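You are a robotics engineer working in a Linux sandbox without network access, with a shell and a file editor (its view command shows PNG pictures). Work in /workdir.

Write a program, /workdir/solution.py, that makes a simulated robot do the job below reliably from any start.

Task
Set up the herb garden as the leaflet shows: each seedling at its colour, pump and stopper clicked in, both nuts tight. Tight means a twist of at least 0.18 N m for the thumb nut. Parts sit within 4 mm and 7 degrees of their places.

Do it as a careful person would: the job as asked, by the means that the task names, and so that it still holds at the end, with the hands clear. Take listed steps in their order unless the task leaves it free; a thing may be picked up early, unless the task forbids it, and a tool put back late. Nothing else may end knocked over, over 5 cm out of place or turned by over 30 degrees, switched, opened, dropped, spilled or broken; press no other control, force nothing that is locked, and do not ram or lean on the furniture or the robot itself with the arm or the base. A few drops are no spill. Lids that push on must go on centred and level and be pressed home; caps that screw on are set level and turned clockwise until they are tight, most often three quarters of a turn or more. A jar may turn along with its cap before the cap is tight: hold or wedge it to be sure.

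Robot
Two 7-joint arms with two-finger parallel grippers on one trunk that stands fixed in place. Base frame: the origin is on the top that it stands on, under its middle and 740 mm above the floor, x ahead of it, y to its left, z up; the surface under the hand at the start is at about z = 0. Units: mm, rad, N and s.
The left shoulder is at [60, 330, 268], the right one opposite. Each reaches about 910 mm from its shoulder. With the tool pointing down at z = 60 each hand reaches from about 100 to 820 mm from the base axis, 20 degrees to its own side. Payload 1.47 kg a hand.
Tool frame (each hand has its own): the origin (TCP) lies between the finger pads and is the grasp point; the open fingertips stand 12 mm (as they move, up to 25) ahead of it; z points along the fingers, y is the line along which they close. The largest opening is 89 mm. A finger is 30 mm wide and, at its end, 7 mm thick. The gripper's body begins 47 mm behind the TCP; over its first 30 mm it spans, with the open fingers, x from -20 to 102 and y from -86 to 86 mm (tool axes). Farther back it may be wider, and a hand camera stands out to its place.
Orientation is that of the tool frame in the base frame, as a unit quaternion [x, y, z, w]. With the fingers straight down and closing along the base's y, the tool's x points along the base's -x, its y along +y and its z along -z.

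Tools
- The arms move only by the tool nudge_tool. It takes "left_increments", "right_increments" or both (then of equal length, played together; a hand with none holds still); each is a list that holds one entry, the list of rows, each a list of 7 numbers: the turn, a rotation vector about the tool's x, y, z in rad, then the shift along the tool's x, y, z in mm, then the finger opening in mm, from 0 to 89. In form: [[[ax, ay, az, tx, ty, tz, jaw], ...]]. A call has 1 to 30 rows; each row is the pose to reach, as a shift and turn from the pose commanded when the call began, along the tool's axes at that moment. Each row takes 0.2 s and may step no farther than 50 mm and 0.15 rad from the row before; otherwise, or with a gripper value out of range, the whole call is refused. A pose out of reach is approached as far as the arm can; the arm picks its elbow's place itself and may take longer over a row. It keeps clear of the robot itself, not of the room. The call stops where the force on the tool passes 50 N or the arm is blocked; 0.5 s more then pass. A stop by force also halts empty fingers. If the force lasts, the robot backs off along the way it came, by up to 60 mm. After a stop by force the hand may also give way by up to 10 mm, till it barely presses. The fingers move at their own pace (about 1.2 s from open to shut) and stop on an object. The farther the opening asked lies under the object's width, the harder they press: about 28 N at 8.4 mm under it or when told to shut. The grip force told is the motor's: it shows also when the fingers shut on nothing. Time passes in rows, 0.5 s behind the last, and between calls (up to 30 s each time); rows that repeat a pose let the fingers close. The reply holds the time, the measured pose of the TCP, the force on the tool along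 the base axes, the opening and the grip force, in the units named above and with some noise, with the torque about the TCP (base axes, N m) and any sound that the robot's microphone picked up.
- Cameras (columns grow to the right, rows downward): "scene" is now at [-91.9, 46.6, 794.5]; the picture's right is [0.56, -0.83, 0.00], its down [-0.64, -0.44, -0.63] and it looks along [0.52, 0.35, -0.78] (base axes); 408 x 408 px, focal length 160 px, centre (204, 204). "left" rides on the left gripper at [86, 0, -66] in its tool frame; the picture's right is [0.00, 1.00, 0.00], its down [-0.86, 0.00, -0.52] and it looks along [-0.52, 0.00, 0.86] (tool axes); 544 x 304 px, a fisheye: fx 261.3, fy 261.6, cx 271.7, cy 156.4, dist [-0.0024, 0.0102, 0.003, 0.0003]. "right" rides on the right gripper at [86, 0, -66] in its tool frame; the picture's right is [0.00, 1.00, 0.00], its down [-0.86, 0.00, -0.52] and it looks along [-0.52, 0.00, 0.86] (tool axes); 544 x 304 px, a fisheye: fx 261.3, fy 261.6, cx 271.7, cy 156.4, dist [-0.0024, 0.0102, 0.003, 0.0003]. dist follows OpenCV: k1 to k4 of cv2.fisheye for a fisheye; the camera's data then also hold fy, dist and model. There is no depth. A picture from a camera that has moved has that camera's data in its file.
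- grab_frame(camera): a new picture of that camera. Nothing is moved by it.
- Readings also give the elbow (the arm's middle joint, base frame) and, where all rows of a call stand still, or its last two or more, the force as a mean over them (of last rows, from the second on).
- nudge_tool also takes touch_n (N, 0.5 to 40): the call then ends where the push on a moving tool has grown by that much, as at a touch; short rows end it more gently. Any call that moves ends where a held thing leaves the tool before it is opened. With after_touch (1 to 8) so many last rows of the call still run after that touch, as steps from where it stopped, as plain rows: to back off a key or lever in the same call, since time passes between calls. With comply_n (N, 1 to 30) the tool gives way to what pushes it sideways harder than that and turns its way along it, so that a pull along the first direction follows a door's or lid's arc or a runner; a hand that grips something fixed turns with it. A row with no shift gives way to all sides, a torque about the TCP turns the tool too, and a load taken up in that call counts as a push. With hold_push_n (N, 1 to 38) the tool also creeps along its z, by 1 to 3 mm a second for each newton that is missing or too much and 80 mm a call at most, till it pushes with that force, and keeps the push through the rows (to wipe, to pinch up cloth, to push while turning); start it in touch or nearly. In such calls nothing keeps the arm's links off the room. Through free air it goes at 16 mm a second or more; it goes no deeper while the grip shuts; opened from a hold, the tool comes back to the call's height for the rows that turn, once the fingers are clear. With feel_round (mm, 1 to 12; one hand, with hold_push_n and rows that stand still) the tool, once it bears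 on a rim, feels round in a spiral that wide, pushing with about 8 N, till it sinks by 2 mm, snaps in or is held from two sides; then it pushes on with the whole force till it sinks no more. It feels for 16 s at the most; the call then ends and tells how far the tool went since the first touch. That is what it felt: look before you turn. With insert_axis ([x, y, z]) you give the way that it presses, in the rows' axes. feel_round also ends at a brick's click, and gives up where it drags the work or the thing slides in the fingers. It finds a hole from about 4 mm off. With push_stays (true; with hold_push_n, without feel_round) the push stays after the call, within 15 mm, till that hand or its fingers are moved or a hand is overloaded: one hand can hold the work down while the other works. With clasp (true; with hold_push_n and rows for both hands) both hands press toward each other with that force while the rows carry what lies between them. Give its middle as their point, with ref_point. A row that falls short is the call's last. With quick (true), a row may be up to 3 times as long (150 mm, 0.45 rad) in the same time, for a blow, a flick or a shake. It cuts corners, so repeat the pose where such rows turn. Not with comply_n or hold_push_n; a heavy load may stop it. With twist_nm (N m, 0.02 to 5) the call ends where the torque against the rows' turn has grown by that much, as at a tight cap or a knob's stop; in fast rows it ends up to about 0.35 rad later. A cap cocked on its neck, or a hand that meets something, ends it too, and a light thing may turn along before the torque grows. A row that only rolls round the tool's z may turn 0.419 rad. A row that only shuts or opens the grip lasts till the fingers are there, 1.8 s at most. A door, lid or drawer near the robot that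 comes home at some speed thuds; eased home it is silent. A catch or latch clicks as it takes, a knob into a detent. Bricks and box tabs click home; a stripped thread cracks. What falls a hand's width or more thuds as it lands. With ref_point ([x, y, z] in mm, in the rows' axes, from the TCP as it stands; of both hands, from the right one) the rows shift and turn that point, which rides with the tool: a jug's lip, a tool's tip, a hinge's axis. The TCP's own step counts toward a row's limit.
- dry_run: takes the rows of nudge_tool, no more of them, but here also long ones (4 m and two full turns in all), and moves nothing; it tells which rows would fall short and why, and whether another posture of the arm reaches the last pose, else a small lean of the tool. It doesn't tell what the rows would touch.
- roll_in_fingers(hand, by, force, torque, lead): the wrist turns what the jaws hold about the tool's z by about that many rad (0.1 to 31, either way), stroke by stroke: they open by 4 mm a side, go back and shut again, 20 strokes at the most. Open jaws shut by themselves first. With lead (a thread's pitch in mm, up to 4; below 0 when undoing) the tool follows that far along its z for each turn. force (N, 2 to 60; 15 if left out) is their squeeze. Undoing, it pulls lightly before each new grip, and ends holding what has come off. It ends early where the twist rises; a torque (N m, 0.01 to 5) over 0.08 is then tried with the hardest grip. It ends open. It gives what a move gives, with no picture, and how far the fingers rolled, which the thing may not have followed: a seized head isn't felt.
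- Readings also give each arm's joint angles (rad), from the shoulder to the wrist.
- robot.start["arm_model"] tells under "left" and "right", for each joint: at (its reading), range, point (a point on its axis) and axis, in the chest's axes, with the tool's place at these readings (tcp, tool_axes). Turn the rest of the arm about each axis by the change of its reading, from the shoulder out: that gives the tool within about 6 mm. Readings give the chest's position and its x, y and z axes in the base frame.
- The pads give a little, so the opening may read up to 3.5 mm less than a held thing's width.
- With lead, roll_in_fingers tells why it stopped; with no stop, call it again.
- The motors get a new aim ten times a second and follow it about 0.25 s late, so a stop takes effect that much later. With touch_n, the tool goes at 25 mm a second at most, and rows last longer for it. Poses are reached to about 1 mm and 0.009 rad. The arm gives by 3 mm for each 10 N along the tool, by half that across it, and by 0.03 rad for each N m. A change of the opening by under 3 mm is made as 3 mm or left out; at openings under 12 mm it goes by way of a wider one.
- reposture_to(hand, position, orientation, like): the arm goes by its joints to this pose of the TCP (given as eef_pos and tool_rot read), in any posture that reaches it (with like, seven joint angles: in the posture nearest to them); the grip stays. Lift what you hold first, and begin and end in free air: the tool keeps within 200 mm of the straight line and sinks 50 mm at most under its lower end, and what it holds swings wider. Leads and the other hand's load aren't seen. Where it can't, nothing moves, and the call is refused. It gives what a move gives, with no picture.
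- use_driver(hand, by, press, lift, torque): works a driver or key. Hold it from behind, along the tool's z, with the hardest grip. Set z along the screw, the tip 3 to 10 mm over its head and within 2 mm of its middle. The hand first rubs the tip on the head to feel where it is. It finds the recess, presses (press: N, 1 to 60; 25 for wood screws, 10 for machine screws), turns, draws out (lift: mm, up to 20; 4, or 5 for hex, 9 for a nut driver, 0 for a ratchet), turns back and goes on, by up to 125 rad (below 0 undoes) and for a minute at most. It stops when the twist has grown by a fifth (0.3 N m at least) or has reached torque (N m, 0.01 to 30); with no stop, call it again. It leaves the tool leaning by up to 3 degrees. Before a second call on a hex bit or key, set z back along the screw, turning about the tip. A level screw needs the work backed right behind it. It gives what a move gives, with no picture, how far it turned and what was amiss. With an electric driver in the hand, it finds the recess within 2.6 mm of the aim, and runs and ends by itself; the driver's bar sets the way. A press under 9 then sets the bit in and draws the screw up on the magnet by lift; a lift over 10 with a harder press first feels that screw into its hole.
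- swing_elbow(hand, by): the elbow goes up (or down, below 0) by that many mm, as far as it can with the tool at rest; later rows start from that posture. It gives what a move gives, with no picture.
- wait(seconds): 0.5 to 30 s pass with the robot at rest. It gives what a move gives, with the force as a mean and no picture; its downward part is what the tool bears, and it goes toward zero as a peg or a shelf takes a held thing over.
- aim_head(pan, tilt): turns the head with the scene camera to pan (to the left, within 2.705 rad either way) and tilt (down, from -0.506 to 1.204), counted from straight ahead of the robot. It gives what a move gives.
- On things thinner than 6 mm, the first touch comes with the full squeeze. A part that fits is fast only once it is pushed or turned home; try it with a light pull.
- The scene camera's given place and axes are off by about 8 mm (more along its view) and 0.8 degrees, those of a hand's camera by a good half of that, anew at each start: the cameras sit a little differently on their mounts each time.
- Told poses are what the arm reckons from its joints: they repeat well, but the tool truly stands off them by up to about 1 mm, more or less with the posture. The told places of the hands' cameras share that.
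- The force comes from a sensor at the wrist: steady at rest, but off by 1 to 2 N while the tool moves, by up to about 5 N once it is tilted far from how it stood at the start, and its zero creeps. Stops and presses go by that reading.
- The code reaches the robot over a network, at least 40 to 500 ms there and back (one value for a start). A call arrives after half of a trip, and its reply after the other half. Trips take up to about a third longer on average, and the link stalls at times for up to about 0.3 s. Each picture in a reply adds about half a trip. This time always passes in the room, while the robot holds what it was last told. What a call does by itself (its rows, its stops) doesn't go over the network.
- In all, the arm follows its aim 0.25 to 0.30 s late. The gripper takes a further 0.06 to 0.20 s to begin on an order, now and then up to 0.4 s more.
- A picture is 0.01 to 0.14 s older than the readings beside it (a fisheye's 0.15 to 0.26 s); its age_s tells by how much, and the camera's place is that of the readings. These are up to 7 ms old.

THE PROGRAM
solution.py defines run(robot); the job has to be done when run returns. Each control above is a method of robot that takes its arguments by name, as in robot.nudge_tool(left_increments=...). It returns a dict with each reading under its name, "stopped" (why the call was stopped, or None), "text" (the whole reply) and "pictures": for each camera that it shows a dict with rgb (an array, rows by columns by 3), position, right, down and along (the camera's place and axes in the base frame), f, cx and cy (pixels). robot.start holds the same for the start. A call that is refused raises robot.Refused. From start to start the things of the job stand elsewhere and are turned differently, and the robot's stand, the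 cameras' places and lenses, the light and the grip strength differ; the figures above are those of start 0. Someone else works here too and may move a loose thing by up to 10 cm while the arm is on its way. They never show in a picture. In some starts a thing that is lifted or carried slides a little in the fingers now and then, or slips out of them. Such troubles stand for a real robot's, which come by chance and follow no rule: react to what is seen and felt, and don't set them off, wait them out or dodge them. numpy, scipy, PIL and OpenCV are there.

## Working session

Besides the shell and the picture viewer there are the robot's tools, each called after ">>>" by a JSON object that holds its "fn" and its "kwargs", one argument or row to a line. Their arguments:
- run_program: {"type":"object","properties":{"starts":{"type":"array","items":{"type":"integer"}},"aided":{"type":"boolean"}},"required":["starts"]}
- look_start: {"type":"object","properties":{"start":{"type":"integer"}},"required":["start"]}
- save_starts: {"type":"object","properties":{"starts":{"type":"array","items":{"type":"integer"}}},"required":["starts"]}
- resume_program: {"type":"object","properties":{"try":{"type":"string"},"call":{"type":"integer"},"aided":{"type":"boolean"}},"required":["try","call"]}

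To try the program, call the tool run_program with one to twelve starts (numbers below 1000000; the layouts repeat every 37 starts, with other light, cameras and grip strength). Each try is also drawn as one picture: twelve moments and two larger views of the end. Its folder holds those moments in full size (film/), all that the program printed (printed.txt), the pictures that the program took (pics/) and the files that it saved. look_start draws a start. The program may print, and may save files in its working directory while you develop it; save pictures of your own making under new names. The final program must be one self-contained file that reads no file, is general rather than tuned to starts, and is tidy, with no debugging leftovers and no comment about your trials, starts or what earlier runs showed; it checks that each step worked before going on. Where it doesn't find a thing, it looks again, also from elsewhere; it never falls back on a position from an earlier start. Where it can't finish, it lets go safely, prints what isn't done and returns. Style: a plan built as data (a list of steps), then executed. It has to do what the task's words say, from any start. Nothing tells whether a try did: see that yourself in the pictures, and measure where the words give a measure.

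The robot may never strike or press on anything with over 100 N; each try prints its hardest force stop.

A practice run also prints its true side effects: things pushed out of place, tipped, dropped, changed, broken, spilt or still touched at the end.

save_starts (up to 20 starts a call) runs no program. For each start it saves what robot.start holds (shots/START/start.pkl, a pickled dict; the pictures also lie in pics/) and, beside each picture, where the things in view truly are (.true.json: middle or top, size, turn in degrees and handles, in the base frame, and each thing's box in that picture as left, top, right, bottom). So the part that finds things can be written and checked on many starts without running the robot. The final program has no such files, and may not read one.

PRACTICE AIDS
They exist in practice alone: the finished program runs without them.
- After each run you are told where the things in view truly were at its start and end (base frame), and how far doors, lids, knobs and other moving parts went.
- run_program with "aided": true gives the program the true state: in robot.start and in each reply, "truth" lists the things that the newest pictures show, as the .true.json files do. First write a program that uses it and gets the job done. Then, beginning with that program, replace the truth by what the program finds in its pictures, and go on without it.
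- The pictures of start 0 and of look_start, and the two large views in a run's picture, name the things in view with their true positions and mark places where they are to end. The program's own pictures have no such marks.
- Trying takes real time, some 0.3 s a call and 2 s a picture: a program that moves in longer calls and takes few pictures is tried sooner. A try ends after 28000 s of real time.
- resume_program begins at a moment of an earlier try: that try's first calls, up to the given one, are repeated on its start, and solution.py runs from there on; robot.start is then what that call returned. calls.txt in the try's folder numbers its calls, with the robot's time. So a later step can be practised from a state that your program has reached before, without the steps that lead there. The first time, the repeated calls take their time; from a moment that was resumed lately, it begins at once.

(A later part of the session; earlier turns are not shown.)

```bash
cd /workdir; cat src/h_grasps.py src/i_job.py
```

```text
# ---------------------------------------------------------------- choosing grasps

PITCHES = np.arange(-60, 61, 10) * DEG
PAD_BACK, FINGER_HALF = 11.0, 15.0
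APPROACH_GAP, RELEASE_GAP, TABLE_GAP = 16.0, 9.0, 3.0
AWKWARD = 6.5
SHUT, SHOVE_GAP = 4.0, 16.0


@functools.cache
def grips(kind):
    """The tool's poses in a part's frame in which it can hold the part, and how awkward each is."""
    x, y, z = carry(kind.rest, (0, kind.across, kind.waist))
    poses, costs = [], []
    for (rank, hold), slide, roll, pitch, yaw in itertools.product(enumerate(kind.holds), kind.slides, kind.rolls, PITCHES,
                                                                   (0, np.pi) if kind.facets == 1 else (0,)):
        pads = (x + slide, y, max(z, hold + PAD_BACK * np.cos(pitch) + FINGER_HALF * abs(np.sin(pitch))))
        poses.append(inverse(kind.rest) @ tool_down(pads, yaw, pitch) @ spin(x=roll) @ shift(z=PAD_BACK - finger_tips(kind.width)))
        costs.append((0.3 * rank + abs(slide) / 25) * (2.5 if kind.tilt else 1) + 10 * abs(roll))
    poses, costs = np.array(poses), np.array(costs)
    fits = clearance(balls_at(poses, gripper_balls(round(kind.width + APPROACH_GAP))), kind.hull) > 1
    return poses[fits], costs[fits]


def squared(kind, held):
    """A part's pose in the tool frame once the closing fingers have turned and centred it."""
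    pads = shift(z=finger_tips(kind.width) - PAD_BACK)
    held = pads @ spin(*np.cross(held[:3, 1], (0, np.sign(held[1, 1]), 0))) @ inverse(pads) @ held
    return shift(y=-carry(held, (0, kind.across, 0))[1]) @ held


def strain(bench, hand, poses, opening, rise, without):
    """How awkward tool poses are for a hand that comes down from rise above them; infinite if impossible."""
    arm, flat = hand.arm, poses.reshape(-1, 4, 4)
    sideways, slant = np.abs(flat[:, 2, 1]), np.arccos(np.clip(-flat[:, 2, 2], -1, 1))
    costs = 4 * sideways + 2 * slant ** 2 + slant / 2
    left = np.flatnonzero((norm(flat[:, :2, 3] - arm.base[:2]) < 880) & (slant < 1.15) & (sideways < 0.5))
    for setback in hand.setbacks:
        gaps = np.sum(((flat - setback)[:, :3] / (0.9, 0.9, 0.9, 70)) ** 2, (1, 2))
        costs += 2 * np.exp(-gaps) + 2 * np.exp(-12 * gaps)
    solids, body = bench.solids(*without), bench.body(hand)
    for height in (0, rise):
        if len(left):
            joints, reached = arm.postures(shift(z=height) @ flat[left], margin=0.07)
            left, joints = left[reached], joints[reached]
        if len(left):
            from_things, from_body = hand.room(joints, solids, body, opening)
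            slack = np.minimum(joints - arm.low, arm.high - joints).min(1)
            costs[left] += (2 * np.maximum(1 - from_things / 10, 0) ** 2 + 3 * np.maximum(1 - from_body / 35, 0) ** 2
                            + 2 * np.maximum(1 - slack / 0.45, 0) ** 2 + 4 * (slack < 0.12) + 0.3 * np.abs(joints[:, 4])
                            + 3 * np.maximum(0.7 - np.abs(joints[:, [3, 5]]), 0).sum(1))
            left = left[(from_things > 0.5) & (from_body > 3)]
    if len(left):
        aloft = flat[left]
        aloft[:, 2, 3] = 260
        costs[left] += 4 * (clearance(balls_at(aloft, gripper_balls(round(opening))), body) < 5)
    result = np.full(len(flat), np.inf)
    result[left] = costs[left]
    return result.reshape(poses.shape[:-2])


def headroom(kind):
    """How far above its grip a hand has a part clear of its fingers and in sight."""
    return kind.top - min(kind.holds) + 32


@dataclass
class Goal:
    """Where a part is to be let go of, coming down from rise above; with upright, by a tool that is not pitched."""
    pose: np.ndarray
    rise: float
    upright: bool = False


@dataclass
class Grasp:
    """A hand, a thing, the turn that stands for the thing's pose and the tool's pose in that turned frame."""
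    cost: float
    hand: Hand
    thing: Thing
    turn: np.ndarray
    grip: np.ndarray

    @property
    def tool(self):
        return self.thing.pose @ self.turn @ self.grip


def leaving(bench, hand, thing, pose, held):
    """The cost of picking a thing up from a pose, for each of its turns and each of the grips held."""
    kind = thing.kind
    return strain(bench, hand, pose @ kind.turns[:, None] @ held, kind.width + APPROACH_GAP, headroom(kind), [thing])


def arriving(bench, hand, thing, goal, held):
    """The same for setting it down at a goal."""
    kind = thing.kind
    costs = strain(bench, hand, goal.pose @ kind.turns[:, None] @ held, kind.width + RELEASE_GAP, goal.rise, [thing])
    return costs + np.where(goal.upright & (held[:, 2, 2] > -0.99), np.inf, 0)


def best_grasp(bench, things, goal, hands, stay=0.0):
    """The least awkward way to take one of the things to a goal, if any. stay weighs a turn of the tool."""
    found = []
    for hand, thing in itertools.product(hands, things):
        kind = thing.kind
        held, costs = grips(kind)
        costs = costs + arriving(bench, hand, thing, goal, held).min(0)
        held, costs = held[np.isfinite(costs)], costs[np.isfinite(costs)]
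        if len(held):
            likeness = np.einsum("tgab,ab->tg", (thing.pose @ kind.turns[:, None] @ held)[..., :3, :3], hand.pose[:3, :3])
            total = costs + leaving(bench, hand, thing, thing.pose, held) + stay * np.sqrt(np.abs(3 - likeness))
            turn, grip = np.unravel_index(np.argmin(total), total.shape)
            found.append(Grasp(total[turn, grip], hand, thing, kind.turns[turn], held[grip]))
    return min((grasp for grasp in found if np.isfinite(grasp.cost)), key=lambda grasp: grasp.cost, default=None)


def on_table(kind, spot):
    return Goal(raised(spot, TABLE_GAP), headroom(kind))


def staging(bench, thing, goal):
    """The cost of taking a thing to a goal by way of the table, and where to put it there.

    It is stood upright if that is easy enough, and else laid where it can be stood upright next.
    """
    start, upright, best = thing.pose, KINDS[thing.name], (np.inf, thing, None)
    held, costs = grips(thing.kind)
    exits = [(hand, costs + leaving(bench, hand, thing, start, held).min(0)) for hand in bench.hands]
    exits = [(hand, held[costs < np.inf], costs[costs < np.inf]) for hand, costs in exits if costs.min() < np.inf]
    for kind in [kind for kind in ATTITUDES[thing.name] if kind.tilt <= thing.kind.tilt and exits]:
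        found = []
        for spot in bench.free_spots(thing, kind, origin(goal.pose)) if best[0] > 2 * AWKWARD else ():
            first = min(np.min(costs + arriving(bench, hand, thing, on_table(kind, spot), held)) for hand, held, costs in exits)
            if first < np.inf:
                thing.pose = spot
                onward = goal if kind is upright else on_table(upright, standing(thing.middle * (1, 1, 0)))
                second, thing.pose = best_grasp(bench, [thing], onward, bench.hands), start
                if second:
                    detour = norm(origin(spot) - thing.middle) / 300 + 5 * (kind is not upright)
                    found.append((first + second.cost + detour, thing, on_table(kind, spot)))
            if len(found) >= (6 if kind is upright else 16):
                break
        best = min([best, *found], key=lambda choice: choice[0])
    return best


def takeable(bench, thing, *without):
    """Whether some hand can get at a thing where it is, if other things were gone."""
    kind = thing.kind
    tools = thing.pose @ kind.turns[:, None] @ grips(kind)[0]
    return any(strain(bench, hand, tools, kind.width + APPROACH_GAP, headroom(kind), [thing, *without]).min() < 2 * AWKWARD
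               for hand in bench.hands)


def best_shove(bench, thing):
    """A hand, the pose of its shut fingers behind a hemmed-in thing and the shift that pushes it into the open, if any."""
    kind, middle = thing.kind, thing.middle * (1, 1, 0)
    balls, solids, runs = part_balls(kind), bench.solids(thing)[1:] + bench.fixed, np.arange(0, 111, 10)
    tools, pushes, costs = [], [], []
    for yaw in np.arange(0, 360, 10) * DEG:
        frame = standing(middle, yaw)
        way = frame[:3, 1]
        rooms = clearance(balls_at(np.array([shift(*run * way) @ thing.pose for run in runs]), balls), solids)
        bare = np.array([bench.spots[np.argmin(norm(bench.spots[:, :2] - (middle + run * way)[:2])), 2] for run in runs])
        free = np.minimum.accumulate(rooms) > min(rooms[0], 0) - 2
        gains = np.where(free, np.minimum(rooms - rooms[0], 25) / 4 + np.clip(bare, 0, 50) / 25 - runs / 80, -np.inf)
        best = np.argmax(gains)
        if rooms[best] < rooms[0] + 5:
            continue
        rear = carry(inverse(frame) @ thing.pose, kind.corners)[:, 1].min()
        rolling = abs(way @ np.cross(thing.pose[:3, 2], UP))
        for aside, pitch, flip in itertools.product((0, -5, 5, -10, 10), PITCHES[1:-1], (0, np.pi)):
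            pads = (aside, rear - SHOVE_GAP, 3 + PAD_BACK * np.cos(pitch) + FINGER_HALF * abs(np.sin(pitch)))
            tools.append(frame @ tool_down(pads, flip, pitch) @ shift(z=PAD_BACK - finger_tips(SHUT)))
            pushes.append((runs[best] + SHOVE_GAP / 2) * way)
            costs.append(3 * rolling + abs(aside) / 5 - gains[best])
    found = []
    for hand in bench.hands if tools else ():
        total = costs + strain(bench, hand, np.array(tools), SHUT, headroom(kind), [])
        for share in (0.5, 1):
            moved = np.array([shift(*share * push) @ tool for tool, push in zip(tools, pushes)])
            total += strain(bench, hand, moved, SHUT, headroom(kind), [thing]) / 4
        found.append((total.min(), hand, tools[np.argmin(total)], pushes[np.argmin(total)]))
    cost, *shove = min(found, key=lambda choice: choice[0], default=(np.inf,))
    return shove if cost < np.inf else None
# ---------------------------------------------------------------- handling parts

SEEN = 0.25


class Missing(Trouble):
    """A thing is not where it was taken to be."""

    def __init__(self, thing):
        super().__init__(f"the {thing.name} is not where it was")
        self.thing = thing


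class Worker:
    """Picks parts up, carries them and lets go of them."""

    def __init__(self, bench):
        self.bench = bench

    def hover(self, hand, tool, height):
        """Brings a hand to a height above a tool pose, or as near to that as it reaches."""
        bench = self.bench
        poses = np.array([raised(tool, height * share) for share in (1, 0.85, 0.7, 0.55)])
        joints, reached = hand.arm.postures(poses, margin=0.06)
        goal = poses[np.argmax(reached & (hand.room(joints, [], bench.body(hand), hand.width)[1] > 3))]
        try:
            if norm((origin(goal) - origin(hand.pose))[:2]) > 20 or norm(turn_between(goal, hand.pose)) > 0.3:
                bench.travel(hand, goal)
            elif goal[2, 3] > hand.pose[2, 3] - 5:
                hand.move(goal)
            else:
                hand.descend(goal)
        except NoWay:
            hand.setbacks.append(tool)
            raise

    def locate(self, thing, views, slack, turned=False):
        fit = measure(thing, views, slack, self.bench.scenery(thing.middle, thing), turned=turned)
        note("locate", thing, fit)
        if fit.quality < (SEEN / 2 if norm(origin(fit.pose) - origin(thing.pose)) < 1.5 else SEEN):
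            raise Missing(thing)
        self.bench.relocate(thing, fit.pose)

    def mind_neighbours(self, thing, view):
        """Measures the small things round a thing anew, as far as a view shows them."""
        for other in self.bench.resting(thing):
            if other.base is None and other.kind.reach < SMALL and norm((other.middle - thing.middle)[:2]) < thing.kind.reach + 120:
                fit = measure(other, [view], 8, self.bench.scenery(other.middle, other))
                if fit.quality > 0.5 and fit.count > 30:
                    note("locate", other, fit)
                    other.pose = fit.pose

    def fetch(self, things, goal):
        """Takes one of the things into a hand that can bring it to a goal, by way of the table if need be."""
        bench = self.bench
        for relays_left in (4, 3, 2, 1, 0):
            grasp = best_grasp(bench, things, goal, bench.hands)
            direct = grasp.cost if grasp else np.inf
            if direct < AWKWARD or not relays_left:
                break
            cost, thing, spot = min((staging(bench, thing, goal) for thing in things), key=lambda choice: choice[0])
            if cost < direct:
                self.stand(self.pick(best_grasp(bench, [thing], spot, bench.hands), spot), spot)
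                things = [thing]
            elif grasp:
                break
            else:
                self.make_room(things[0])
        return self.pick(grasp, goal)

    def make_room(self, thing):
        """Moves a loose neighbour that hems a thing in farther off, or else pushes the thing into the open."""
        bench = self.bench
        loose = [other for other in bench.resting(thing) if other.base is None and other.kind.holds]
        gaps = {other: min(piece.placed(other.pose).distance(thing.middle) for piece in other.kind.hull) for other in loose}
        near = sorted((other for other in loose if gaps[other] < thing.kind.reach + 80), key=gaps.get)
        if any(takeable(bench, thing, other) and self.set_aside(other, thing) for other in near):
            return
        if not (self.shove(thing) or any(self.set_aside(other, thing) for other in near)):
            raise Missing(thing)

    def set_aside(self, other, thing):
        """Moves another thing well away from a thing, and tells whether that was possible."""
        bench = self.bench
        for spot in bench.free_spots(other, other.kind, other.middle) if takeable(bench, other) else ():
            aside = on_table(other.kind, spot)
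            if norm(origin(spot) - thing.middle) > other.kind.reach + thing.kind.reach + 110:
                if grasp := best_grasp(bench, [other], aside, bench.hands):
                    self.stand(self.pick(grasp, aside), aside)
                    return True
        return False

    def shove(self, thing):
        """Pushes a thing over the table to where there is more room, and tells whether that was possible."""
        if thing.askew or thing.kind.support > 2 or not (shove := best_shove(self.bench, thing)):
            return False
        hand, tool, push = shove
        note("shove", hand, tool, thing.name, push)
        hand.grip(SHUT)
        self.hover(hand, tool, headroom(thing.kind))
        with hand.dipping():
            hand.descend(tool)
            hand.move(shift(*push) @ tool, step=4, touch_n=6)
            thing.pose = shift(*(origin(hand.pose) - origin(tool) - unit(push) * SHOVE_GAP / 2) * (1, 1, 0)) @ thing.pose
            hand.move(shift(*-6 * unit(push)) @ hand.pose)
        hand.grip(89)
        self.bench.seek(thing)
        return True

    def approach(self, grasp, goal):
        """Brings the open fingers over a thing, measuring it on the way, and returns the grasp as corrected."""
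        if grasp is None:
            raise Trouble("no hand can take the part to its place")
        hand, thing, kind = grasp.hand, grasp.thing, grasp.thing.kind
        note("pick", grasp)
        hand.grip(kind.width + APPROACH_GAP)
        in_sight = np.clip(65 / max(-grasp.tool[2, 0], 0.1), headroom(kind), headroom(kind) + 70)
        for height, slack in ((in_sight, 14), (headroom(kind), 4)):
            self.hover(hand, grasp.tool, height)
            view = hand.look()
            try:
                self.locate(thing, [view], slack, turned=slack > 10)
            except Missing:
                hand.setbacks.append(grasp.tool)
                raise
            if slack > 10:
                self.mind_neighbours(thing, view)
            elif thing.name == "nut" and not (thing.base or thing.askew):
                thing.pose = right_way_round(thing, view)
            grasp = best_grasp(self.bench, [thing], goal, [hand], stay=3)
            if grasp is None or thing.kind is not kind:
                raise Trouble(f"the {thing.name} needs another grasp")
        self.hover(hand, grasp.tool, headroom(kind))
        return grasp

    def pick(self, grasp, goal):
        grasp = self.approach(grasp, goal)
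        hand, thing, kind = grasp.hand, grasp.thing, grasp.thing.kind
        with hand.dipping():
            hand.descend(grasp.tool)
            hand.grip(kind.width - kind.squeeze)
            note("gripped", hand, grasp.tool)
            if not hand.holds(kind):
                hand.grip(kind.width + APPROACH_GAP)
                raise Missing(thing)
            hand.load, hand.load_pose = thing, squared(kind, inverse(hand.pose) @ thing.pose @ grasp.turn)
            if thing.askew and hand.move(raised(hand.pose, 10), step=2, touch_n=10):
                self.release(hand, thing.pose)
                raise Trouble(f"the {thing.name} is stuck")
            thing.askew = False
        return hand

    def check_load(self, hand, view):
        """Notes it if a long load has sagged or swung in the fingers. Tells whether its pose there is known."""
        thing, tool, model = hand.load, hand.pose, hand.load.kind.model
        if not hand.holds(thing.kind):
            raise Trouble(f"the {thing.name} has slipped out of the fingers")
        if thing.kind.reach < SMALL:
            return True
        pads = standing(carry(tool, (0, 0, finger_tips(hand.width) - PAD_BACK)), heading(tool @ spin(z=np.pi / 2)) - np.pi / 2)
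        steady, slid = measure_held(thing.kind, tool @ hand.load_pose, pads, view, self.bench.scenery(origin(tool)))
        note("load", hand, steady)
        note("load", hand, slid)
        if slid.count > 30 and slid.quality > max(steady.quality + (0.1 if slid.count > 300 else 0.25), 0.4):
            hand.load_pose = inverse(tool) @ slid.pose
            view.screens[-1] = model, slid.pose
        return max(steady.quality, slid.quality) > SEEN

    def aim(self, hand, goal):
        """The turn of a goal's pose at which a hand best sets down its load, if there is one."""
        costs = arriving(self.bench, hand, hand.load, goal, inverse(hand.load_pose)[None])[:, 0]
        return hand.load.kind.turns[np.argmin(costs)] if np.isfinite(costs.min()) else None

    def release(self, hand, pose):
        """Lets go of the load, which comes to rest in a pose."""
        thing = hand.load
        thing.pose, hand.load = pose, None
        hand.grip(max(hand.width + RELEASE_GAP, 16))
        hand.rise(headroom(thing.kind))

    def stand(self, hand, *spots):
        """Puts the load on the table, at a spot if one is given. If something is in the way, it tries one more."""
        bench, thing = self.bench, hand.load
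        for last_try in (False, True):
            spots = itertools.chain(spots, (on_table(kind, pose) for kind in (KINDS[thing.name], thing.kind)
                                            for pose in bench.free_spots(thing, kind, origin(hand.pose))))
            for spot in spots:
                if (turn := self.aim(hand, spot)) is not None:
                    break
            else:
                raise Trouble(f"there is no room to put the {thing.name} down")
            self.hover(hand, spot.pose @ turn @ inverse(hand.load_pose), spot.rise)
            self.check_load(hand, hand.look())
            with hand.dipping():
                if hand.lower(spot.pose @ turn @ inverse(hand.load_pose), 5, -22) < 5 or last_try:
                    return self.release(hand, raised(spot.pose, -TABLE_GAP))
            bench.spots[norm(bench.spots[:, :2] - spot.pose[:2, 3]) < 60, 2] = 0
            spots = ()

    def free_hands(self):
        for hand in self.bench.hands:
            if hand.load:
                self.stand(hand)

    def stand_down(self):
        """Puts down whatever is still held and takes both hands out of the way."""
        self.bench.link.calls = 0
        for _ in range(3):
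            with contextlib.suppress(Trouble):
                for hand in self.bench.hands:
                    hand.load = hand.load if hand.load and hand.holds(hand.load.kind) else None
                self.free_hands()
                for hand in sorted(self.bench.hands, key=lambda hand: hand.pose[2, 3]):
                    self.bench.park(hand)
                return
```

```bash
cd /workdir; cat src/j_steps.py; cat tools/build.py dev/*.py; cat tools/n.sh
```

```text
# ---------------------------------------------------------------- the steps of the leaflet

TIGHT = 0.25
PECKS = ((0, 0), (2, 0), (-2, 0), (0, 1.5), (0, -1.5), (4, 0), (-4, 0), (2, 1.5), (-2, -1.5), (2, -1.5), (-2, 1.5))
ATTEMPTS = 12


def set_in(hand, tool, depth):
    """Lowers the load into a loose seat, feeling for the opening where it catches."""
    for radius in (4, 4, 7, 0):
        above = hand.lower(tool, depth + 5)
        if above < -5.5:
            break
        if above < 3 + depth / 6:
            return
        if radius:
            hand.feel(8, radius)
            tool = raised(hand.pose, tool[2, 3] - hand.pose[2, 3])
    raise Trouble(f"the {hand.load.name} does not go in")


def tuck_in(hand, tool, depth):
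    """Dips one corner of the deck into the tank, slides it up to the walls and then lays the deck level."""
    seat = tool @ hand.load_pose
    end = -1 if inverse(hand.load_pose)[0, 3] > 0 else 1
    corner = np.array([end * DECK_LONG / 2, -DECK_WIDE / 2, 0])

    def tucked(along, across, height, slant):
        slope = slant * (depth + 3.5)
        return (seat @ shift(*corner + (end * along, -across, height)) @ spin(slope / DECK_WIDE, end * slope / DECK_LONG)
                @ shift(*-corner) @ inverse(hand.load_pose))

    hand.move(tucked(-4, -4, depth + 12, 1), step=10)
    hand.settle(tucked(-4, -4, depth + 12, 1))
    hanging = hand.force[2]
    if hand.move(tucked(-4, -4, 1.5, 1), step=3, touch_n=4):
        raise Trouble("the deck does not go in")
    note("dipped", hand, tucked(-4, -4, 1.5, 1))
    hand.move(tucked(3, 2.5, 1.5, 1), step=2)
    note("slid", hand, tucked(3, 2.5, 1.5, 1))
    hand.follow([tucked(2.5, 2, 1.5, slant) for slant in (0.8, 0.6, 0.4, 0.2, 0)] + [tucked(2, 1.5, 0, 0)])
    note("levelled", hand, tucked(2, 1.5, 0, 0))
    if hand.force[2] > hanging + 6:
        raise Trouble("the deck does not go in")


def peck_in(hand, tool, depth):
    """Tries a long load's foot at places round its opening in turn, as feeling round would only tilt it."""
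    across = tool[:3, 1]
    for forth, aside in PECKS:
        aim = shift(*forth * np.cross(across, UP) + aside * across) @ tool
        if hand.lower(aim, depth + 4) < depth - 8:
            return set_in(hand, aim, depth)
        hand.rise(5)
    raise Trouble(f"the {hand.load.name} does not go in")


def drop_in(hand, tool, depth):
    """Holds the load well inside its opening, from where it settles by itself."""
    if hand.move(raised(tool, depth + 5), step=5, touch_n=5) or hand.move(tool, step=4, touch_n=4):
        note("touched", hand, tool)
        if hand.pose[2, 3] > tool[2, 3] + 6:
            raise Trouble(f"the {hand.load.name} does not go in")


def click_in(hand, tool, depth):
    """Presses the load home till it clicks."""
    hand.link.clicked = False
    if hand.lower(tool, depth + 5) > depth - 2.5:
        hand.feel(8, 4)
    hand.press(tool[2, 3] - 7)
    if not hand.link.clicked:
        raise Trouble(f"the {hand.load.name} does not click in")


def tighten(worker, nut):
    """Runs a nut down its stud till it is tight."""
    goal = Goal(nut.pose, headroom(nut.kind), upright=True)
    grasp = worker.approach(best_grasp(worker.bench, [nut], goal, worker.bench.hands, stay=1), goal)
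    with grasp.hand.dipping():
        grasp.hand.descend(raised(grasp.tool, 3))
        rolled = grasp.hand.screw(TIGHT)
    if rolled is None:
        raise Missing(nut)


@dataclass
class Step:
    """One part, its seat on a base, how it gets there and from how far above the seat it is guided in.

    looks are the heights for pictures on the way; a part that hides its base has it measured beforehand instead.
    drop is the height at which it is let go of, and mark is a model of what shows the seat itself.
    """
    part: str
    base: str
    seat: np.ndarray
    fit: Callable
    depth: float
    looks: tuple
    hides: bool = False
    drop: float = 0.0
    mark: list = None
    finish: Callable = None


PLAN = [
    Step("pump", "tank", shift(RING_X, 0, TANK_FLOOR), click_in, 8, (85, 22)),
    Step("deck", "tank", shift(z=LEDGE), tuck_in, 7, (60,), hides=True, drop=3),
    Step("stopper", "deck", shift(STOPPER_X, 0, DECK_THICK - FLANGE), click_in, 9, (60, 25)),
    *(Step("basket", "deck", shift(*hole, DECK_THICK - BASKET_RIM), drop_in, 30, (70, 45), drop=10.5) for hole in HOLES.values()),
    *(Step(herb, "deck", shift(*hole, DECK_THICK - BASKET_RIM + BASKET_FLOOR), set_in, 25, (95, 62)) for herb, hole in HOLES.items()),
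    *(Step("post", "tank", shift(end * SOCKET_X, 0, SOCKET_FLOOR), peck_in, 54, (90, 66)) for end in ENDS),
    Step("lamp", "tank", shift(z=SOCKET_FLOOR + POST_SHOULDER), set_in, 28, (60,), hides=True),
    *(Step("nut", "lamp", shift(end * SOCKET_X, 0, NUT_SEAT), set_in, 8, (70, 45), drop=6, mark=STUD, finish=tighten) for end in ENDS),
]


class Fitting:
    """One step of the plan under way. An attempt goes on from wherever the one before was cut short."""

    def __init__(self, worker, step):
        self.worker, self.bench, self.step = worker, worker.bench, step
        self.base = self.bench.named(step.base)[0]
        self.hand, self.part, self.finished, self.misses = None, None, False, 0

    @property
    def goal(self):
        return Goal(raised(self.base.pose @ self.step.seat, self.step.drop), self.step.looks[0], self.step.finish is tighten)

    def attempt(self):
        if self.part is None:
            self.hand = self.holder()
            self.place()
        if self.step.finish and not self.finished:
            self.step.finish(self.worker, self.part)
            self.part.pose, self.finished = raised(self.part.pose, -self.step.drop), True
        self.inspect()

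    def holder(self):
        """The hand with the part in it. A part that has missed its seat twice is put down and taken anew."""
        for hand in self.bench.hands:
            if hand.load and self.misses < 2:
                return hand
        self.worker.free_hands()
        loose = [thing for thing in self.bench.named(self.step.part) if thing.base is None]
        loose = [thing for thing in loose if thing.askew] or loose
        if self.step.hides:
            self.preview(loose)
        self.misses = 2
        hand, self.misses = self.worker.fetch(loose, self.goal), 0
        return hand

    def preview(self, loose):
        grasp = best_grasp(self.bench, loose, self.goal, self.bench.hands)
        hand = grasp.hand if grasp else min(self.bench.hands, key=lambda hand: norm(self.base.middle - hand.arm.base))
        if views := self.bench.views_of(hand, self.base, (260, 260)):
            self.worker.locate(self.base, views, 6)

    def place(self):
        step, worker, hand, part = self.step, self.worker, self.hand, self.hand.load
        self.misses += 1
        if (turn := worker.aim(hand, self.goal)) is None:
            self.misses += 1
            raise Trouble(f"the {step.part} cannot reach its place as it is held")
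        for height in step.looks:
            worker.hover(hand, self.goal.pose @ turn @ inverse(hand.load_pose), height)
            view = hand.look()
            if not worker.check_load(hand, view):
                raise Trouble(f"the {step.part} has moved in the fingers")
            if not step.hides:
                worker.locate(self.base, [view], 8 if height == step.looks[0] else 3)
        seat = self.goal.pose
        if step.mark:
            marked = self.base.pose @ shift(*origin(step.seat)[:2], self.base.kind.height)
            fit = fit_model(step.mark, marked, [view], np.array([2.0, 2, 0, 0, 0, 0]), (5, 3, 2, 2))
            note("locate", Thing("stud", marked), fit)
            seat = fit.pose @ inverse(marked) @ seat if fit.quality > SEEN else seat
        tool = seat @ turn @ inverse(hand.load_pose)
        worker.hover(hand, tool, step.looks[-1])
        with hand.dipping():
            step.fit(hand, tool, step.depth)
            worker.release(hand, hand.pose @ hand.load_pose)
        self.part, self.finished, part.base = part, False, self.base
        part.pose = raised(seat, 0 if step.finish else -step.drop) @ turn

    def inspect(self):
        """Makes sure by a picture that the part sits in its seat, and where in doubt by more of them."""
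        bench, part, hand = self.bench, self.part, self.hand
        hand.rise(40)
        views = [hand.look()]
        for more in ((), (200 + part.kind.reach / 2,) * 2):
            views += bench.views_of(hand, part, more)
            with contextlib.suppress(Missing):
                self.worker.locate(self.base, views, 6)
            others = bench.scenery(part.middle, part)
            seated = measure(part, views, 3, others)
            note("locate", part, seated)
            if seated.quality > 0.45 and norm(origin(seated.pose) - origin(part.pose)) < 3.5:
                return
        astray = measure(Thing(part.name, part.pose, askew=True), views, 15, others)
        note("locate", part, astray)
        gap = norm(carry(astray.pose, part.kind.corners).mean(0) - carry(part.pose, part.kind.corners).mean(0))
        if max(astray.quality, seated.quality) < SEEN or (gap > 3.5 and astray.quality > seated.quality + 0.1):
            part.pose = astray.pose
            raise Missing(part)

    def recover(self, trouble):
        """Finds what has slipped out of the fingers or is not where it was."""
        for hand in self.bench.hands:
            if hand.load and not hand.holds(hand.load.kind):
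                part, seat, hand.load = hand.load, self.base.pose @ self.step.seat, None
                below = origin(hand.pose @ hand.load_pose)
                part.askew = bool(norm((below - origin(seat))[:2]) < 20)
                part.pose = standing(origin(seat) if part.askew else below * (1, 1, 0), heading(hand.pose @ hand.load_pose))
                hand.grip(part.kind.width + APPROACH_GAP)
                self.bench.seek(part)
        if isinstance(trouble, Missing):
            self.worker.free_hands()
            if trouble.thing is self.part:
                self.part.base, self.part.askew, self.part = None, True, None
            self.bench.doubts.append(trouble.thing.middle)
            self.bench.seek(trouble.thing)
        if self.step.finish and self.part is None:
            self.keep_threaded()

    def keep_threaded(self):
        """Counts a nut that sits on the stud as placed, since lifting it would take the post along."""
        for nut in self.bench.named(self.step.part):
            x, y, z = origin(nut.pose) - origin(self.goal.pose)
            if nut.askew and nut.kind.tilt == 0 and np.hypot(x, y) < 4 and z < 5:
                self.part, self.finished, nut.base, nut.askew, nut.pose = nut, False, self.base, False, self.goal.pose


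def persist(attempt, recover=None):
    """Makes attempts till one works."""
    trouble = None
    for _ in range(ATTEMPTS):
        try:
            if trouble and recover:
                recover(trouble)
            return attempt()
        except Trouble as error:
            trouble = error
            note("TROUBLE", trouble)
            print(f"Trying again: {trouble}")
    raise GiveUp(str(trouble))


def run(robot):
    bench = Bench(robot)
    worker, to_do = Worker(bench), list(PLAN)
    try:
        persist(bench.explore)
        while to_do:
            note("STEP", to_do[0].part)
            fitting = Fitting(worker, to_do[0])
            persist(fitting.attempt, fitting.recover)
            to_do.pop(0)
    except GiveUp as reason:
        print(f"Stopped, as {reason}. Not done: {', '.join(step.part for step in to_do)}.")
    finally:
        worker.stand_down()
import glob,sys
src='\n\n'.join(open(f).read().rstrip('\n')+'\n' for f in sorted(glob.glob('/workdir/src/*.py')))
for extra in [a for a in sys.argv[1:] if a!='fresh']:
    if extra.endswith('quick.py'): src+='\n\nCACHE={\n'+''.join(open(f).read() for f in sorted(glob.glob('/workdir/runs/*/cache.txt')) if f.split('/')[-2]>'018' and 'fresh' not in sys.argv)+'}\n'
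    src+='\n\n'+open(extra).read()
open('/workdir/solution.py','w').write(src)
ARM={"left": {"at": [0.56043, -0.14608, 0.14416, 2.0361, 0.02164, 1.24913, -2.44521], "range": [[-3.05433, 3.05433], [-2.02458, 2.05949], [-3.05433, 3.05433], [-0.05236, 3.15905], [-3.05433, 3.05433], [-1.65806, 3.10669], [-3.05433, 3.05433]], "point": [[60.0, 330.0, 0.0], [60.0, 330.0, 0.0], [23.9, 352.7, 289.9], [63.4, 318.9, 297.5], [330.5, 93.5, 263.0], [330.5, 93.5, 263.0], [388.9, 44.7, 166.1]], "axis": [[0.0, 0.0, -1.0], [0.5316, 0.847, 0.0], [0.1232, -0.0773, -0.9894], [0.6465, 0.7626, 0.0209], [-0.7281, 0.6086, 0.3153], [0.6414, 0.7672, 0.0004], [-0.001, 0.0003, 1.0]], "slides": [False, False, False, False, False, False, False], "tcp": [389.0, 44.7, 16.3], "tool_axes": [[-1.0, -0.0001, -0.001], [-0.0001, 1.0, -0.0003], [0.001, -0.0003, -1.0]]}, "right": {"at": [-1.04266, -0.28222, 0.79988, 2.05809, 0.20909, 1.28858, 2.81993], "range": [[-3.05433, 3.05433], [-2.02458, 2.05949], [-3.05433, 3.05433], [-0.05236, 3.15905], [-3.05433, 3.05433], [-1.65806, 3.10669], [-3.05433, 3.05433]], "point": [[60.0, -330.0, 0.0], [60.0, -330.0, 0.0], [18.9, -259.5, 281.4], [69.1, -270.9, 291.6], [406.3, -366.4, 269.2], [406.3, -366.4, 269.2], [478.4, -390.5, 172.2]], "axis": [[0.0, 0.0, 1.0], [0.8638, 0.5039, 0.0], [-0.1403, 0.2405, 0.9605], [0.2547, 0.9462, -0.1997], [0.9111, -0.304, -0.2782], [0.3164, 0.9486, -0.0004], [0.0002, -0.0005, -1.0]], "slides": [False, False, False, False, False, False, False], "tcp": [478.4, -390.6, 22.4], "tool_axes": [[-1.0, 0.0003, -0.0002], [0.0003, 1.0, -0.0005], [0.0002, -0.0005, -1.0]]}}
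def run(robot):
    b=Bench(robot); ims=[]
    for pan in (2.6,-2.6):
        b.link.call('aim_head',pan=pan,tilt=0.5)
        ims.append(b.link.call('grab_frame',camera='scene')['pictures']['scene']['rgb'])
    print('wall',origin(b.wall).round(),heading(b.wall)/DEG)
    cv2.imwrite('back.png',np.hstack(ims)[...,::-1])
import numpy as np, cv2, json, pickle, time
from scipy.spatial.transform import Rotation as Rot
CAM=np.array([86.,0,-66])
def down(yaw=0,pitch=0):
    """yaw 0: camera looks to +x. pitch: fingers tilt toward the look direction"""
    return Rot.from_euler('z',yaw).as_matrix()@Rot.from_euler('y',-pitch).as_matrix()@np.diag([-1.,1,-1])
class Bot:
    def __init__(s,robot):
        s.r=robot; s.st=dict(robot.start); s.jaw={h:s.st[h+'_gripper_width'] for h in('left','right')}; s.n=0
    def upd(s,rep):
        s.calls=getattr(s,'calls',0)+1
        if s.calls>500: raise RuntimeError('budget')
        s.st.update(rep); s.last=rep; return rep
    def pos(s,h): return np.array(s.st[h+'_eef_pos'],float)
    def R(s,h): return Rot.from_quat(s.st[h+'_tool_rot']).as_matrix()
    def rows(s,h,p,R=None,jaw=None,step=40,astep=0.12):
        p0,R0=s.pos(h),s.R(h)
        R=R0 if R is None else R
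        if jaw is not None: s.jaw[h]=jaw
        d=R0.T@(np.array(p,float)-p0); a=Rot.from_matrix(R0.T@R).as_rotvec()
        n=int(max(1,np.ceil(np.linalg.norm(d)/step),np.ceil(np.linalg.norm(a)/astep)))
< truncated lines 298-430 >
...h))),20)) for z in(40,100,190,240,330)])
    for rel in(180,90,25):
      b.jump(h,[400,100,400],down(D(rel-90)))
      print('pole',rel,[(z,brief(probe(b,h,[300,0,z],[0,0,z],down(D(rel-180))),0)) for z in(40,100,190,330,450)])
    b.jump(h,[300,0,400],down(D(90)))
    for yaw in(90,0,180):
      print('other',yaw,[(z,brief(probe(b,h,[200,-50,z],[60,-330,z],down(D(yaw))),0)) for z in(40,100,190,330)])
    b.jump(h,[60,760,420],down(D(-90))); h='right'
    b.jump(h,[400,-100,400],down(D(180)))
    for yaw in(120,200,270):
      print('other',yaw,[(z,brief(probe(b,h,[300,80,z],[60,330,z],down(D(yaw))),0)) for z in(40,100,190,240)])
def run(robot):
    b=Bench(robot); yc=carry(inverse(b.wall),b.middle)[1]
    b.fixtures=[block((-150,0),around(4000),(0,270),pose=b.wall)]
    for y,xs in((-400,(-620,-330)),(0,(-330,-620)),(400,(-620,-330))):
        for x in xs:
            p=carry(b.wall,(x,yc+y,0))
            for hand in sorted(b.hands,key=lambda h:norm(h.arm.base-p)):
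                vp=b.viewpoints(hand,p,520)
                if vp:
                    try: b.travel(hand,vp[0])
                    except Trouble as e: print('TROUBLE',e); continue
                    hand.look(); q=hand.arm.postures([vp[0]])[0][0]
                    print(hand.side[0],b.link.readings['time_s'],(hand.joints-q).round(1),round(norm(origin(hand.pose)-origin(vp[0])),1)); break
            else: print('no view',p)
    b.link.call('grab_frame',camera='scene')
import time
def run(robot):
    t=time.process_time(); b=Bench(robot); views=b.survey()
    print('survey',len(views),b.link.readings['time_s'],round(time.process_time()-t))
    for h in b.hands:
        b.calibrate(h,views); print(h.side,h.mount*[1,1,1,57,57,57],b.link.readings['time_s'],round(time.process_time()-t))
    _pickle.dump([(t.name,t.pose) for t in b.things],open('things.pkl','wb'))
    print([t.name for t in b.things if t.pose is None])
def run(robot):
    b=prepare(robot); w=Worker(b)
    for step in PLAN:
        note('STEP',step.part,round(time.process_time()))
        try: carry_out(w,step)
        except Exception as e:
            print(step.part,repr(e)[:150]); note('FAIL',traceback.format_exc(limit=-3) if not isinstance(e,Trouble) else e)
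            for h in b.hands:
                if h.load:
                    try: w.release(h)
                    except Trouble: pass
def truth_of(hand,name):
    r=hand.link.call("grab_frame",camera=hand.side)
    T=[t for t in r.get('truth',[]) if name in t['name'] or 'post' in t['name']]
    T=[(t['name'][-4:],t['centre'],t['yaw'],t['tilt']) for t in T if norm(np.array(t['centre'][:2])-origin(hand.pose)[:2])<60]
    note('truth',T)
def screw(hand,tool,depth):
    truth_of(hand,'nut')
    above=hand.lower(tool,depth+4); truth_of(hand,'nut')
    if above>depth-2 and hand.link.calls%2:
        hand.feel(6,3); truth_of(hand,'nut')
    axis=(hand.load_pose[:3,3]*(1,1,0)).tolist()
    for k in range(4):
        room=hand.link.readings.get(f"{hand.side} joints allow a turn about the tool's z of",[0])[0]
        if room<1.0: break
        rows=[[0,0,a,0,0,0,hand.opening] for a in (.2,.4,.6,.8,.8)]
        r=hand.link.call('nudge_tool',**{hand.side+'_increments':[rows]},hold_push_n=5,ref_point=axis)
        note('turned',hand,tool,extra(r))
    truth_of(hand,'nut')
    hand.ease()
    t=hand.move(raised(hand.pose,4),step=0.7,touch_n=3); note('pulled',hand,tool,t); truth_of(hand,'nut')
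    hand.lower(tool,depth+4)
    for k in range(3):
        r=hand.link.call("roll_in_fingers",hand=hand.side,by=15,force=20,torque=0.25,lead=1.0)
        note('rolled',hand,tool,extra(r),hand.joints); truth_of(hand,'nut')
        if r['stopped']: break
screw_on=screw
for s in PLAN[-2:]: s.fit=screw
def run(robot):
    b=prepare(robot); w=Worker(b)
    for step in PLAN[-5:]:
        note('STEP',step.part,round(time.process_time()))
        try: carry_out(w,step)
        except GiveUp as e: print(e); break
def run(robot):
    b=prepare(robot); w=Worker(b)
    for step in PLAN:
        note('STEP',step.part,round(time.process_time()))
        try: carry_out(w,step)
        except GiveUp as e:
            print('GAVE UP',e); break
    for h in b.hands: b.park(h)
def run(robot):
    b=Bench(robot); L,R=b.hands
    b.park(R); b.travel(L,tool_down((400,0,420),-0.77+np.pi))
    print(R.joints,L.joints)
    rng=np.random.default_rng(0); out=[]; S=L.pose
    for i in range(200):
        c=np.array([60,-330.,0]); a=rng.uniform(-0.1,1.5)
        z=rng.uniform(30,380); d=np.array([np.cos(a),np.sin(a),0])
        yaw=-0.77+np.pi+rng.uniform(-2.4,2.4); pitch=rng.choice([0,0,rng.uniform(-.7,.7)])
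        P0=tool_down(c+d*260+z*UP,yaw,pitch); P1=tool_down(c+d*40+z*UP,yaw,pitch)
        P00=shift(0,30,30)@P0
        w=float(rng.choice([20,50]))
        rows=[[*turn_between(S,P),*carry(inverse(S),origin(P)),w] for P in (P00,P0,P1)]
        try: r=robot.dry_run(left_increments=[np.round(rows,4).tolist()])
        except robot.Refused as e: print(e); continue
        out.append((0,P0,P1,w,r['text']))
    _pickle.dump((out,R.joints,L.joints),open('guard.pkl','wb'))
def run(robot):
    np.set_printoptions(suppress=True, precision=2, linewidth=200)
    b=Bench(robot); h=b.hands[0]; b.park(b.hands[1])
    for z in (245,200,300):
      for rel in (0,30,60,90,120,150,180,-30,-60,-90,-120,-150):
        bearing=38*DEG; way=np.array([np.cos(bearing),np.sin(bearing),0])
        P=lambda r:tool_down(h.arm.base+r*way+z*UP,bearing+np.pi+rel*DEG)
        if z!=245 and rel not in(0,60,-60): continue
        try:
            j=h.arm.postures([P(260)])[0][0]; h.reposture(P(260),j)
        except Trouble as e: print(z,rel,e); continue
        h.grip(44)
        rs=np.arange(200,85,-4); start=h.pose
        rows=[[*turn_between(start,P(r)),*carry(inverse(start),origin(P(r))),44] for r in rs]
        r=robot.dry_run(left_increments=[np.round(rows,5).tolist()])
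        js,ok=h.arm.postures([P(r) for r in rs]); room=h.room(js,[],HEAD_POLE,44)[1]
        print(z,rel,'model reach to',rs[ok].min() if ok.any() else None,'room to',rs[room>3].min() if (room>3).any() else None,'|',r['text'][:420].replace('\n',' '))
def turn_about(axis, angle):
    x, y, z = axis
    k = np.array([[0, -z, y], [z, 0, -x], [-y, x, 0.]])
    a = np.asarray(angle)[..., None, None]
    return np.eye(3) + np.sin(a) * k + (1 - np.cos(a)) * (k @ k)

class Chain:
    def __init__(self, start, side):
        m = start['arm_model'][side]
        axes = np.array(start['chest axes']).T
        origin = np.array(start['chest position'])
        self.axis = np.array(m['axis']) @ axes.T
        self.axis /= np.linalg.norm(self.axis, axis=1)[:, None]
        self.point = np.array(m['point']) @ axes.T + origin
        self.tcp = axes @ m['tcp'] + origin
        self.tool = Rot.from_matrix(axes @ np.array(m['tool_axes']).T).as_matrix()
        self.low, self.high = np.array(m['range']).T
        R, t = self.links(-np.array(m['at'])[None])
        self.axis = np.einsum('jab,jb->ja', R[0], self.axis)
        self.point = np.einsum('jab,jb->ja', R[0], self.point) + t[0]
        self.tcp = R[0, 6] @ self.tcp + t[0, 6]
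        self.tool = R[0, 6] @ self.tool
        self.sign = np.sign(self.axis[0, 2])
    def links(self, q):
        R, t = np.tile(np.eye(3), (len(q), 1, 1)), np.zeros((len(q), 3))
        Rs, ts = [], []
        for j in range(7):
            r = turn_about(self.axis[j], q[:, j])
            t = t + np.einsum('nab,nb->na', R, self.point[j] - r @ self.point[j])
            R = R @ r
            Rs.append(R); ts.append(t)
        return np.stack(Rs, 1), np.stack(ts, 1)
    def pose(self, q):
        R, t = self.links(np.atleast_2d(q))
        return R[:, 6] @ self.tcp + t[:, 6], R[:, 6] @ self.tool
    def solve(self, p, Rt, q, rounds=25):
        q = np.array(np.atleast_2d(q), float); free=[0,1,3,4,5,6]
        for _ in range(rounds):
            R, t = self.links(q)
            tcp = R[:, 6] @ self.tcp + t[:, 6]
            err = np.hstack([(p - tcp) / 300, Rot.from_matrix(Rt @ (R[:, 6] @ self.tool).transpose(0, 2, 1)).as_rotvec()])
            size = np.linalg.norm(err, axis=1)
            if size.max() < 1e-4: break
            ax = np.einsum('njab,jb->nja', R, self.axis)
            pt = np.einsum('njab,jb->nja', R, self.point) + t
            J = np.concatenate([np.cross(ax, tcp[:, None] - pt) / 300, ax], 2)[:, free]
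            step = np.linalg.solve(J @ J.transpose(0, 2, 1) + 1e-4 * np.eye(6), J @ err[..., None])[..., 0]
            q[:, free] += step / np.maximum(1, np.abs(step).max(1) / 0.5)[:, None]
        q[:,6]=(q[:,6]+np.pi)%(2*np.pi)-np.pi
        return q, (size < 1e-3) & np.all((q > self.low + 0.02) & (q < self.high - 0.02), 1)
    def guess(self,p,Rt,j3=0):
        d=np.asarray(p)-self.point[0]; b=np.arctan2(d[1],d[0])
        yaw=np.arctan2(Rt[1,1],Rt[0,1])-np.pi/2
        return np.array([self.sign*b-j3,0,j3,2.0,0,1.2,self.sign*(b-yaw+np.pi)])
class Bot2(Bot):
    def __init__(s,robot):
        super().__init__(robot); s.ch={h:Chain(robot.start,h) for h in('left','right')}
    def jump(s,h,p,R,j3=0):
        c=s.ch[h]; p=np.array(p,float); q,ok=c.solve(p,R,c.guess(p,R,j3)); t=s.st['time_s']; q0=np.array(s.st[h+'_joint angles'])
        try: rep=s.upd(s.r.reposture_to(hand=h,position=p.tolist(),orientation=Rot.from_matrix(R).as_quat().tolist(),like=q[0].tolist()))
        except s.r.Refused as e: print('REFUSED',h,p,q.round(2),ok,e); return False
        if 0: print('jump',h,p.round(0),ok,'q',q[0].round(2),'got',np.round(s.st[h+'_joint angles'],2),'dq',np.abs(q[0]-q0).max().round(2),'err',(s.pos(h)-p).round(1),'dt',round(s.st['time_s']-t,1),rep['stopped'])
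        return True
    def jlook(s,h,target,dist,yaw=0,pitch=0,name=None,ang=0.546):
        R=down(yaw,pitch); al=R@np.array([-np.sin(ang),0,np.cos(ang)])
        p=np.array(target)-al*dist-R@CAM
        s.jump(h,p,R); return s.snap(h,name)
    def grip(s,h,w,hold=0):
        return s.go(h,s.pos(h),None,w,hold=hold)
np.set_printoptions(suppress=True,precision=3,linewidth=200)
D=np.radians
def show(b,h,tag):
    s=b.st; extra={k:v for k,v in b.last.items() if k not in('text','truth','pictures','stopped','time_s','stops so far','taken') and not k.startswith(('left','right','chest','head','left j','right j'))}
    print(f"{tag}: t={s['time_s']} p={b.pos(h)} F={s[h+'_contact_force']} M={s[h+'_moment']} w={s[h+'_gripper_width']} g={s[h+'_grip_force']} {extra}")
def truth(b,name):
    for t in b.st['truth']:
        if name in t['name']: print('   truth',t['name'],t['centre'],t['yaw'],t['tilt'],t['foot_top_z'])
def tip(w): return 12+13*np.sqrt(max(0,1-(w/89)**2))
TY=D(120.3); TC=np.array([240.5,78.05,0])
def T(x,y,z): return TC+[x*np.cos(TY)-y*np.sin(TY),x*np.sin(TY)+y*np.cos(TY),z]
def press(b,h,f,n=10,**kw):
    return b.upd(b.r.nudge_tool(**{h+'_increments':[[[0,0,0,0,0,0,b.jaw[h]]]*n]},hold_push_n=f,**kw))
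Z=np.array([0,0,1.])
_B=[]
def _f(v,n=1): return '['+' '.join(f'{x:.{n}f}' for x in v)+']'
def _d(a,b): return _f(carry(inverse(a),origin(b)))+_f(turn_between(a,b)/DEG)
_out=open('notes.txt','w')
def note(what,*a):
    L=_B[0].link; s=f'{L.calls:4d} {L.readings["time_s"]:5.0f} {what} '
    if what=='locate': s+=f'{a[0].name} q{a[1].quality:.2f} n{a[1].count} {_d(a[0].pose,a[1].pose)} at {_f(origin(a[1].pose))} sp{_f(a[1].spread*[1,1,1,57,57,57])}'
    elif what=='pick': g=a[0]; s+=f'{g.thing.name} {g.hand.side} c{g.cost:.1f} pitch {np.degrees(np.arccos(-g.grip[2,2].clip(-1,1))):.0f} at {_f(origin(g.thing.pose))}'
    elif what=='load': h,f=a; s+=f'{h.load.name} q{f.quality:.2f} n{f.count} {_d(h.pose@h.load_pose,f.pose)} sp{_f(f.spread*[1,1,1,57,57,57])}'
    elif a and isinstance(a[0],Hand):
        h=a[0]; s+=f'{h.side} p{_f(origin(h.pose))} F{_f(h.reading("contact_force"))} M{_f(h.reading("moment"),2)} w{h.width} g{h.reading("grip_force")}'+(f' off{_f(origin(h.pose)-origin(a[1]))}' if len(a)>1 else '')+' '+' '.join(map(str,a[2:]))
    else: s+=' '.join(map(str,a))
    if what in('locate','load') and 'truth' in L.readings and (what=='load' or a[0].name!='stud'):
        t=a[0] if what=='locate' else a[0].load; P=a[1].pose if what=='locate' else a[0].pose@a[0].load_pose
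        c=carry(P,(0,0,t.kind.height/2)); T=[x for x in L.readings['truth'] if t.name in x['name']]
        if T:
            x=min(T,key=lambda x:norm(x['centre']-c)); d=x['centre']-c
            if what=='load': d=P[:3,:3].T@d
            s=s.split(' sp[')[0]+f' T{_f(d)}t{x["tilt"]}'
    _out.write(s+'\n'); _out.flush()
_init=Bench.__init__
def _binit(self,robot): _init(self,robot); _B[:]=[self]
Bench.__init__=_binit
def extra(r): return {k:v for k,v in r.items() if not k.startswith(('left_','right_','chest','head','time_s','pictures','text','truth','stops so far')) and v}
import base64,time,traceback
_explore=Bench.explore
def _cached(b):
    st=b.link.robot.start; key=str((st['left_eef_pos'],st['right_eef_pos'],int(np.sum(st['pictures']['scene']['rgb'])//2000000)))
    if key in CACHE:
        poses,mounts,spots=_pickle.loads(base64.b64decode(CACHE[key]))
        for t,p in zip(b.things,poses): t.pose=p
        for h,m in zip(b.hands,mounts): h.mount[:]=m
        b.spots=spots.astype(float); b.unexplored=[]
    else:
        _explore(b)
        open('cache.txt','w').write(repr(key)+':'+repr(base64.b64encode(_pickle.dumps(([t.pose for t in b.things],[h.mount for h in b.hands],b.spots.astype(np.float16)))))+',\n')
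Bench.explore=_cached
import pickle as _pickle
class _Recorder:
    def __init__(self, robot):
        self._r, self.start, self.Refused, self.log, self.n = robot, robot.start, robot.Refused, [], 0
        self.log.append(('start', {}, robot.start))
    def __getattr__(self, name):
        def call(**kw):
            self.n += 1
            if self.n > 2000: raise SystemExit('budget')
            reply = getattr(self._r, name)(**kw)
            self.log.append((name, kw, reply))
            return reply
        return call
    def save(self):
        log = []
        for name, kw, reply in self.log:
            reply = dict(reply)
            reply['pictures'] = {c: {**p, 'rgb': cv2.imencode('.png', np.asarray(p['rgb'], np.uint8))[1].tobytes()} for c, p in reply.get('pictures', {}).items()}
            log.append((name, kw, reply))
        _pickle.dump(log, open('log.pkl', 'wb'))
_run = run
def run(robot):
    np.set_printoptions(suppress=True, precision=2, linewidth=200)
    rec = _Recorder(robot)
    try: _run(rec)
    finally: rec.save()
#!/bin/bash
# n.sh RUN [grep args]
r=$1; shift
sed -E "s/.(left|right) joints allow a turn about the tool's z of.: /T/; s/; the commanded pose is now the measured one//; s/ sp\[.*//; s/'stopped': 'stopped in row [0-9]+ \((left|right) hand\): //; s/'the (left|right) tool went since the first touch'/went/; s/it sank and bears again, or is held from two sides/SANK/; s/\[-?0.0 -?0.0 -?0.0\]//g" /workdir/runs/$r/notes.txt | cut -c1-210 | if [ $# -gt 0 ]; then grep "$@"; else cat; fi
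```

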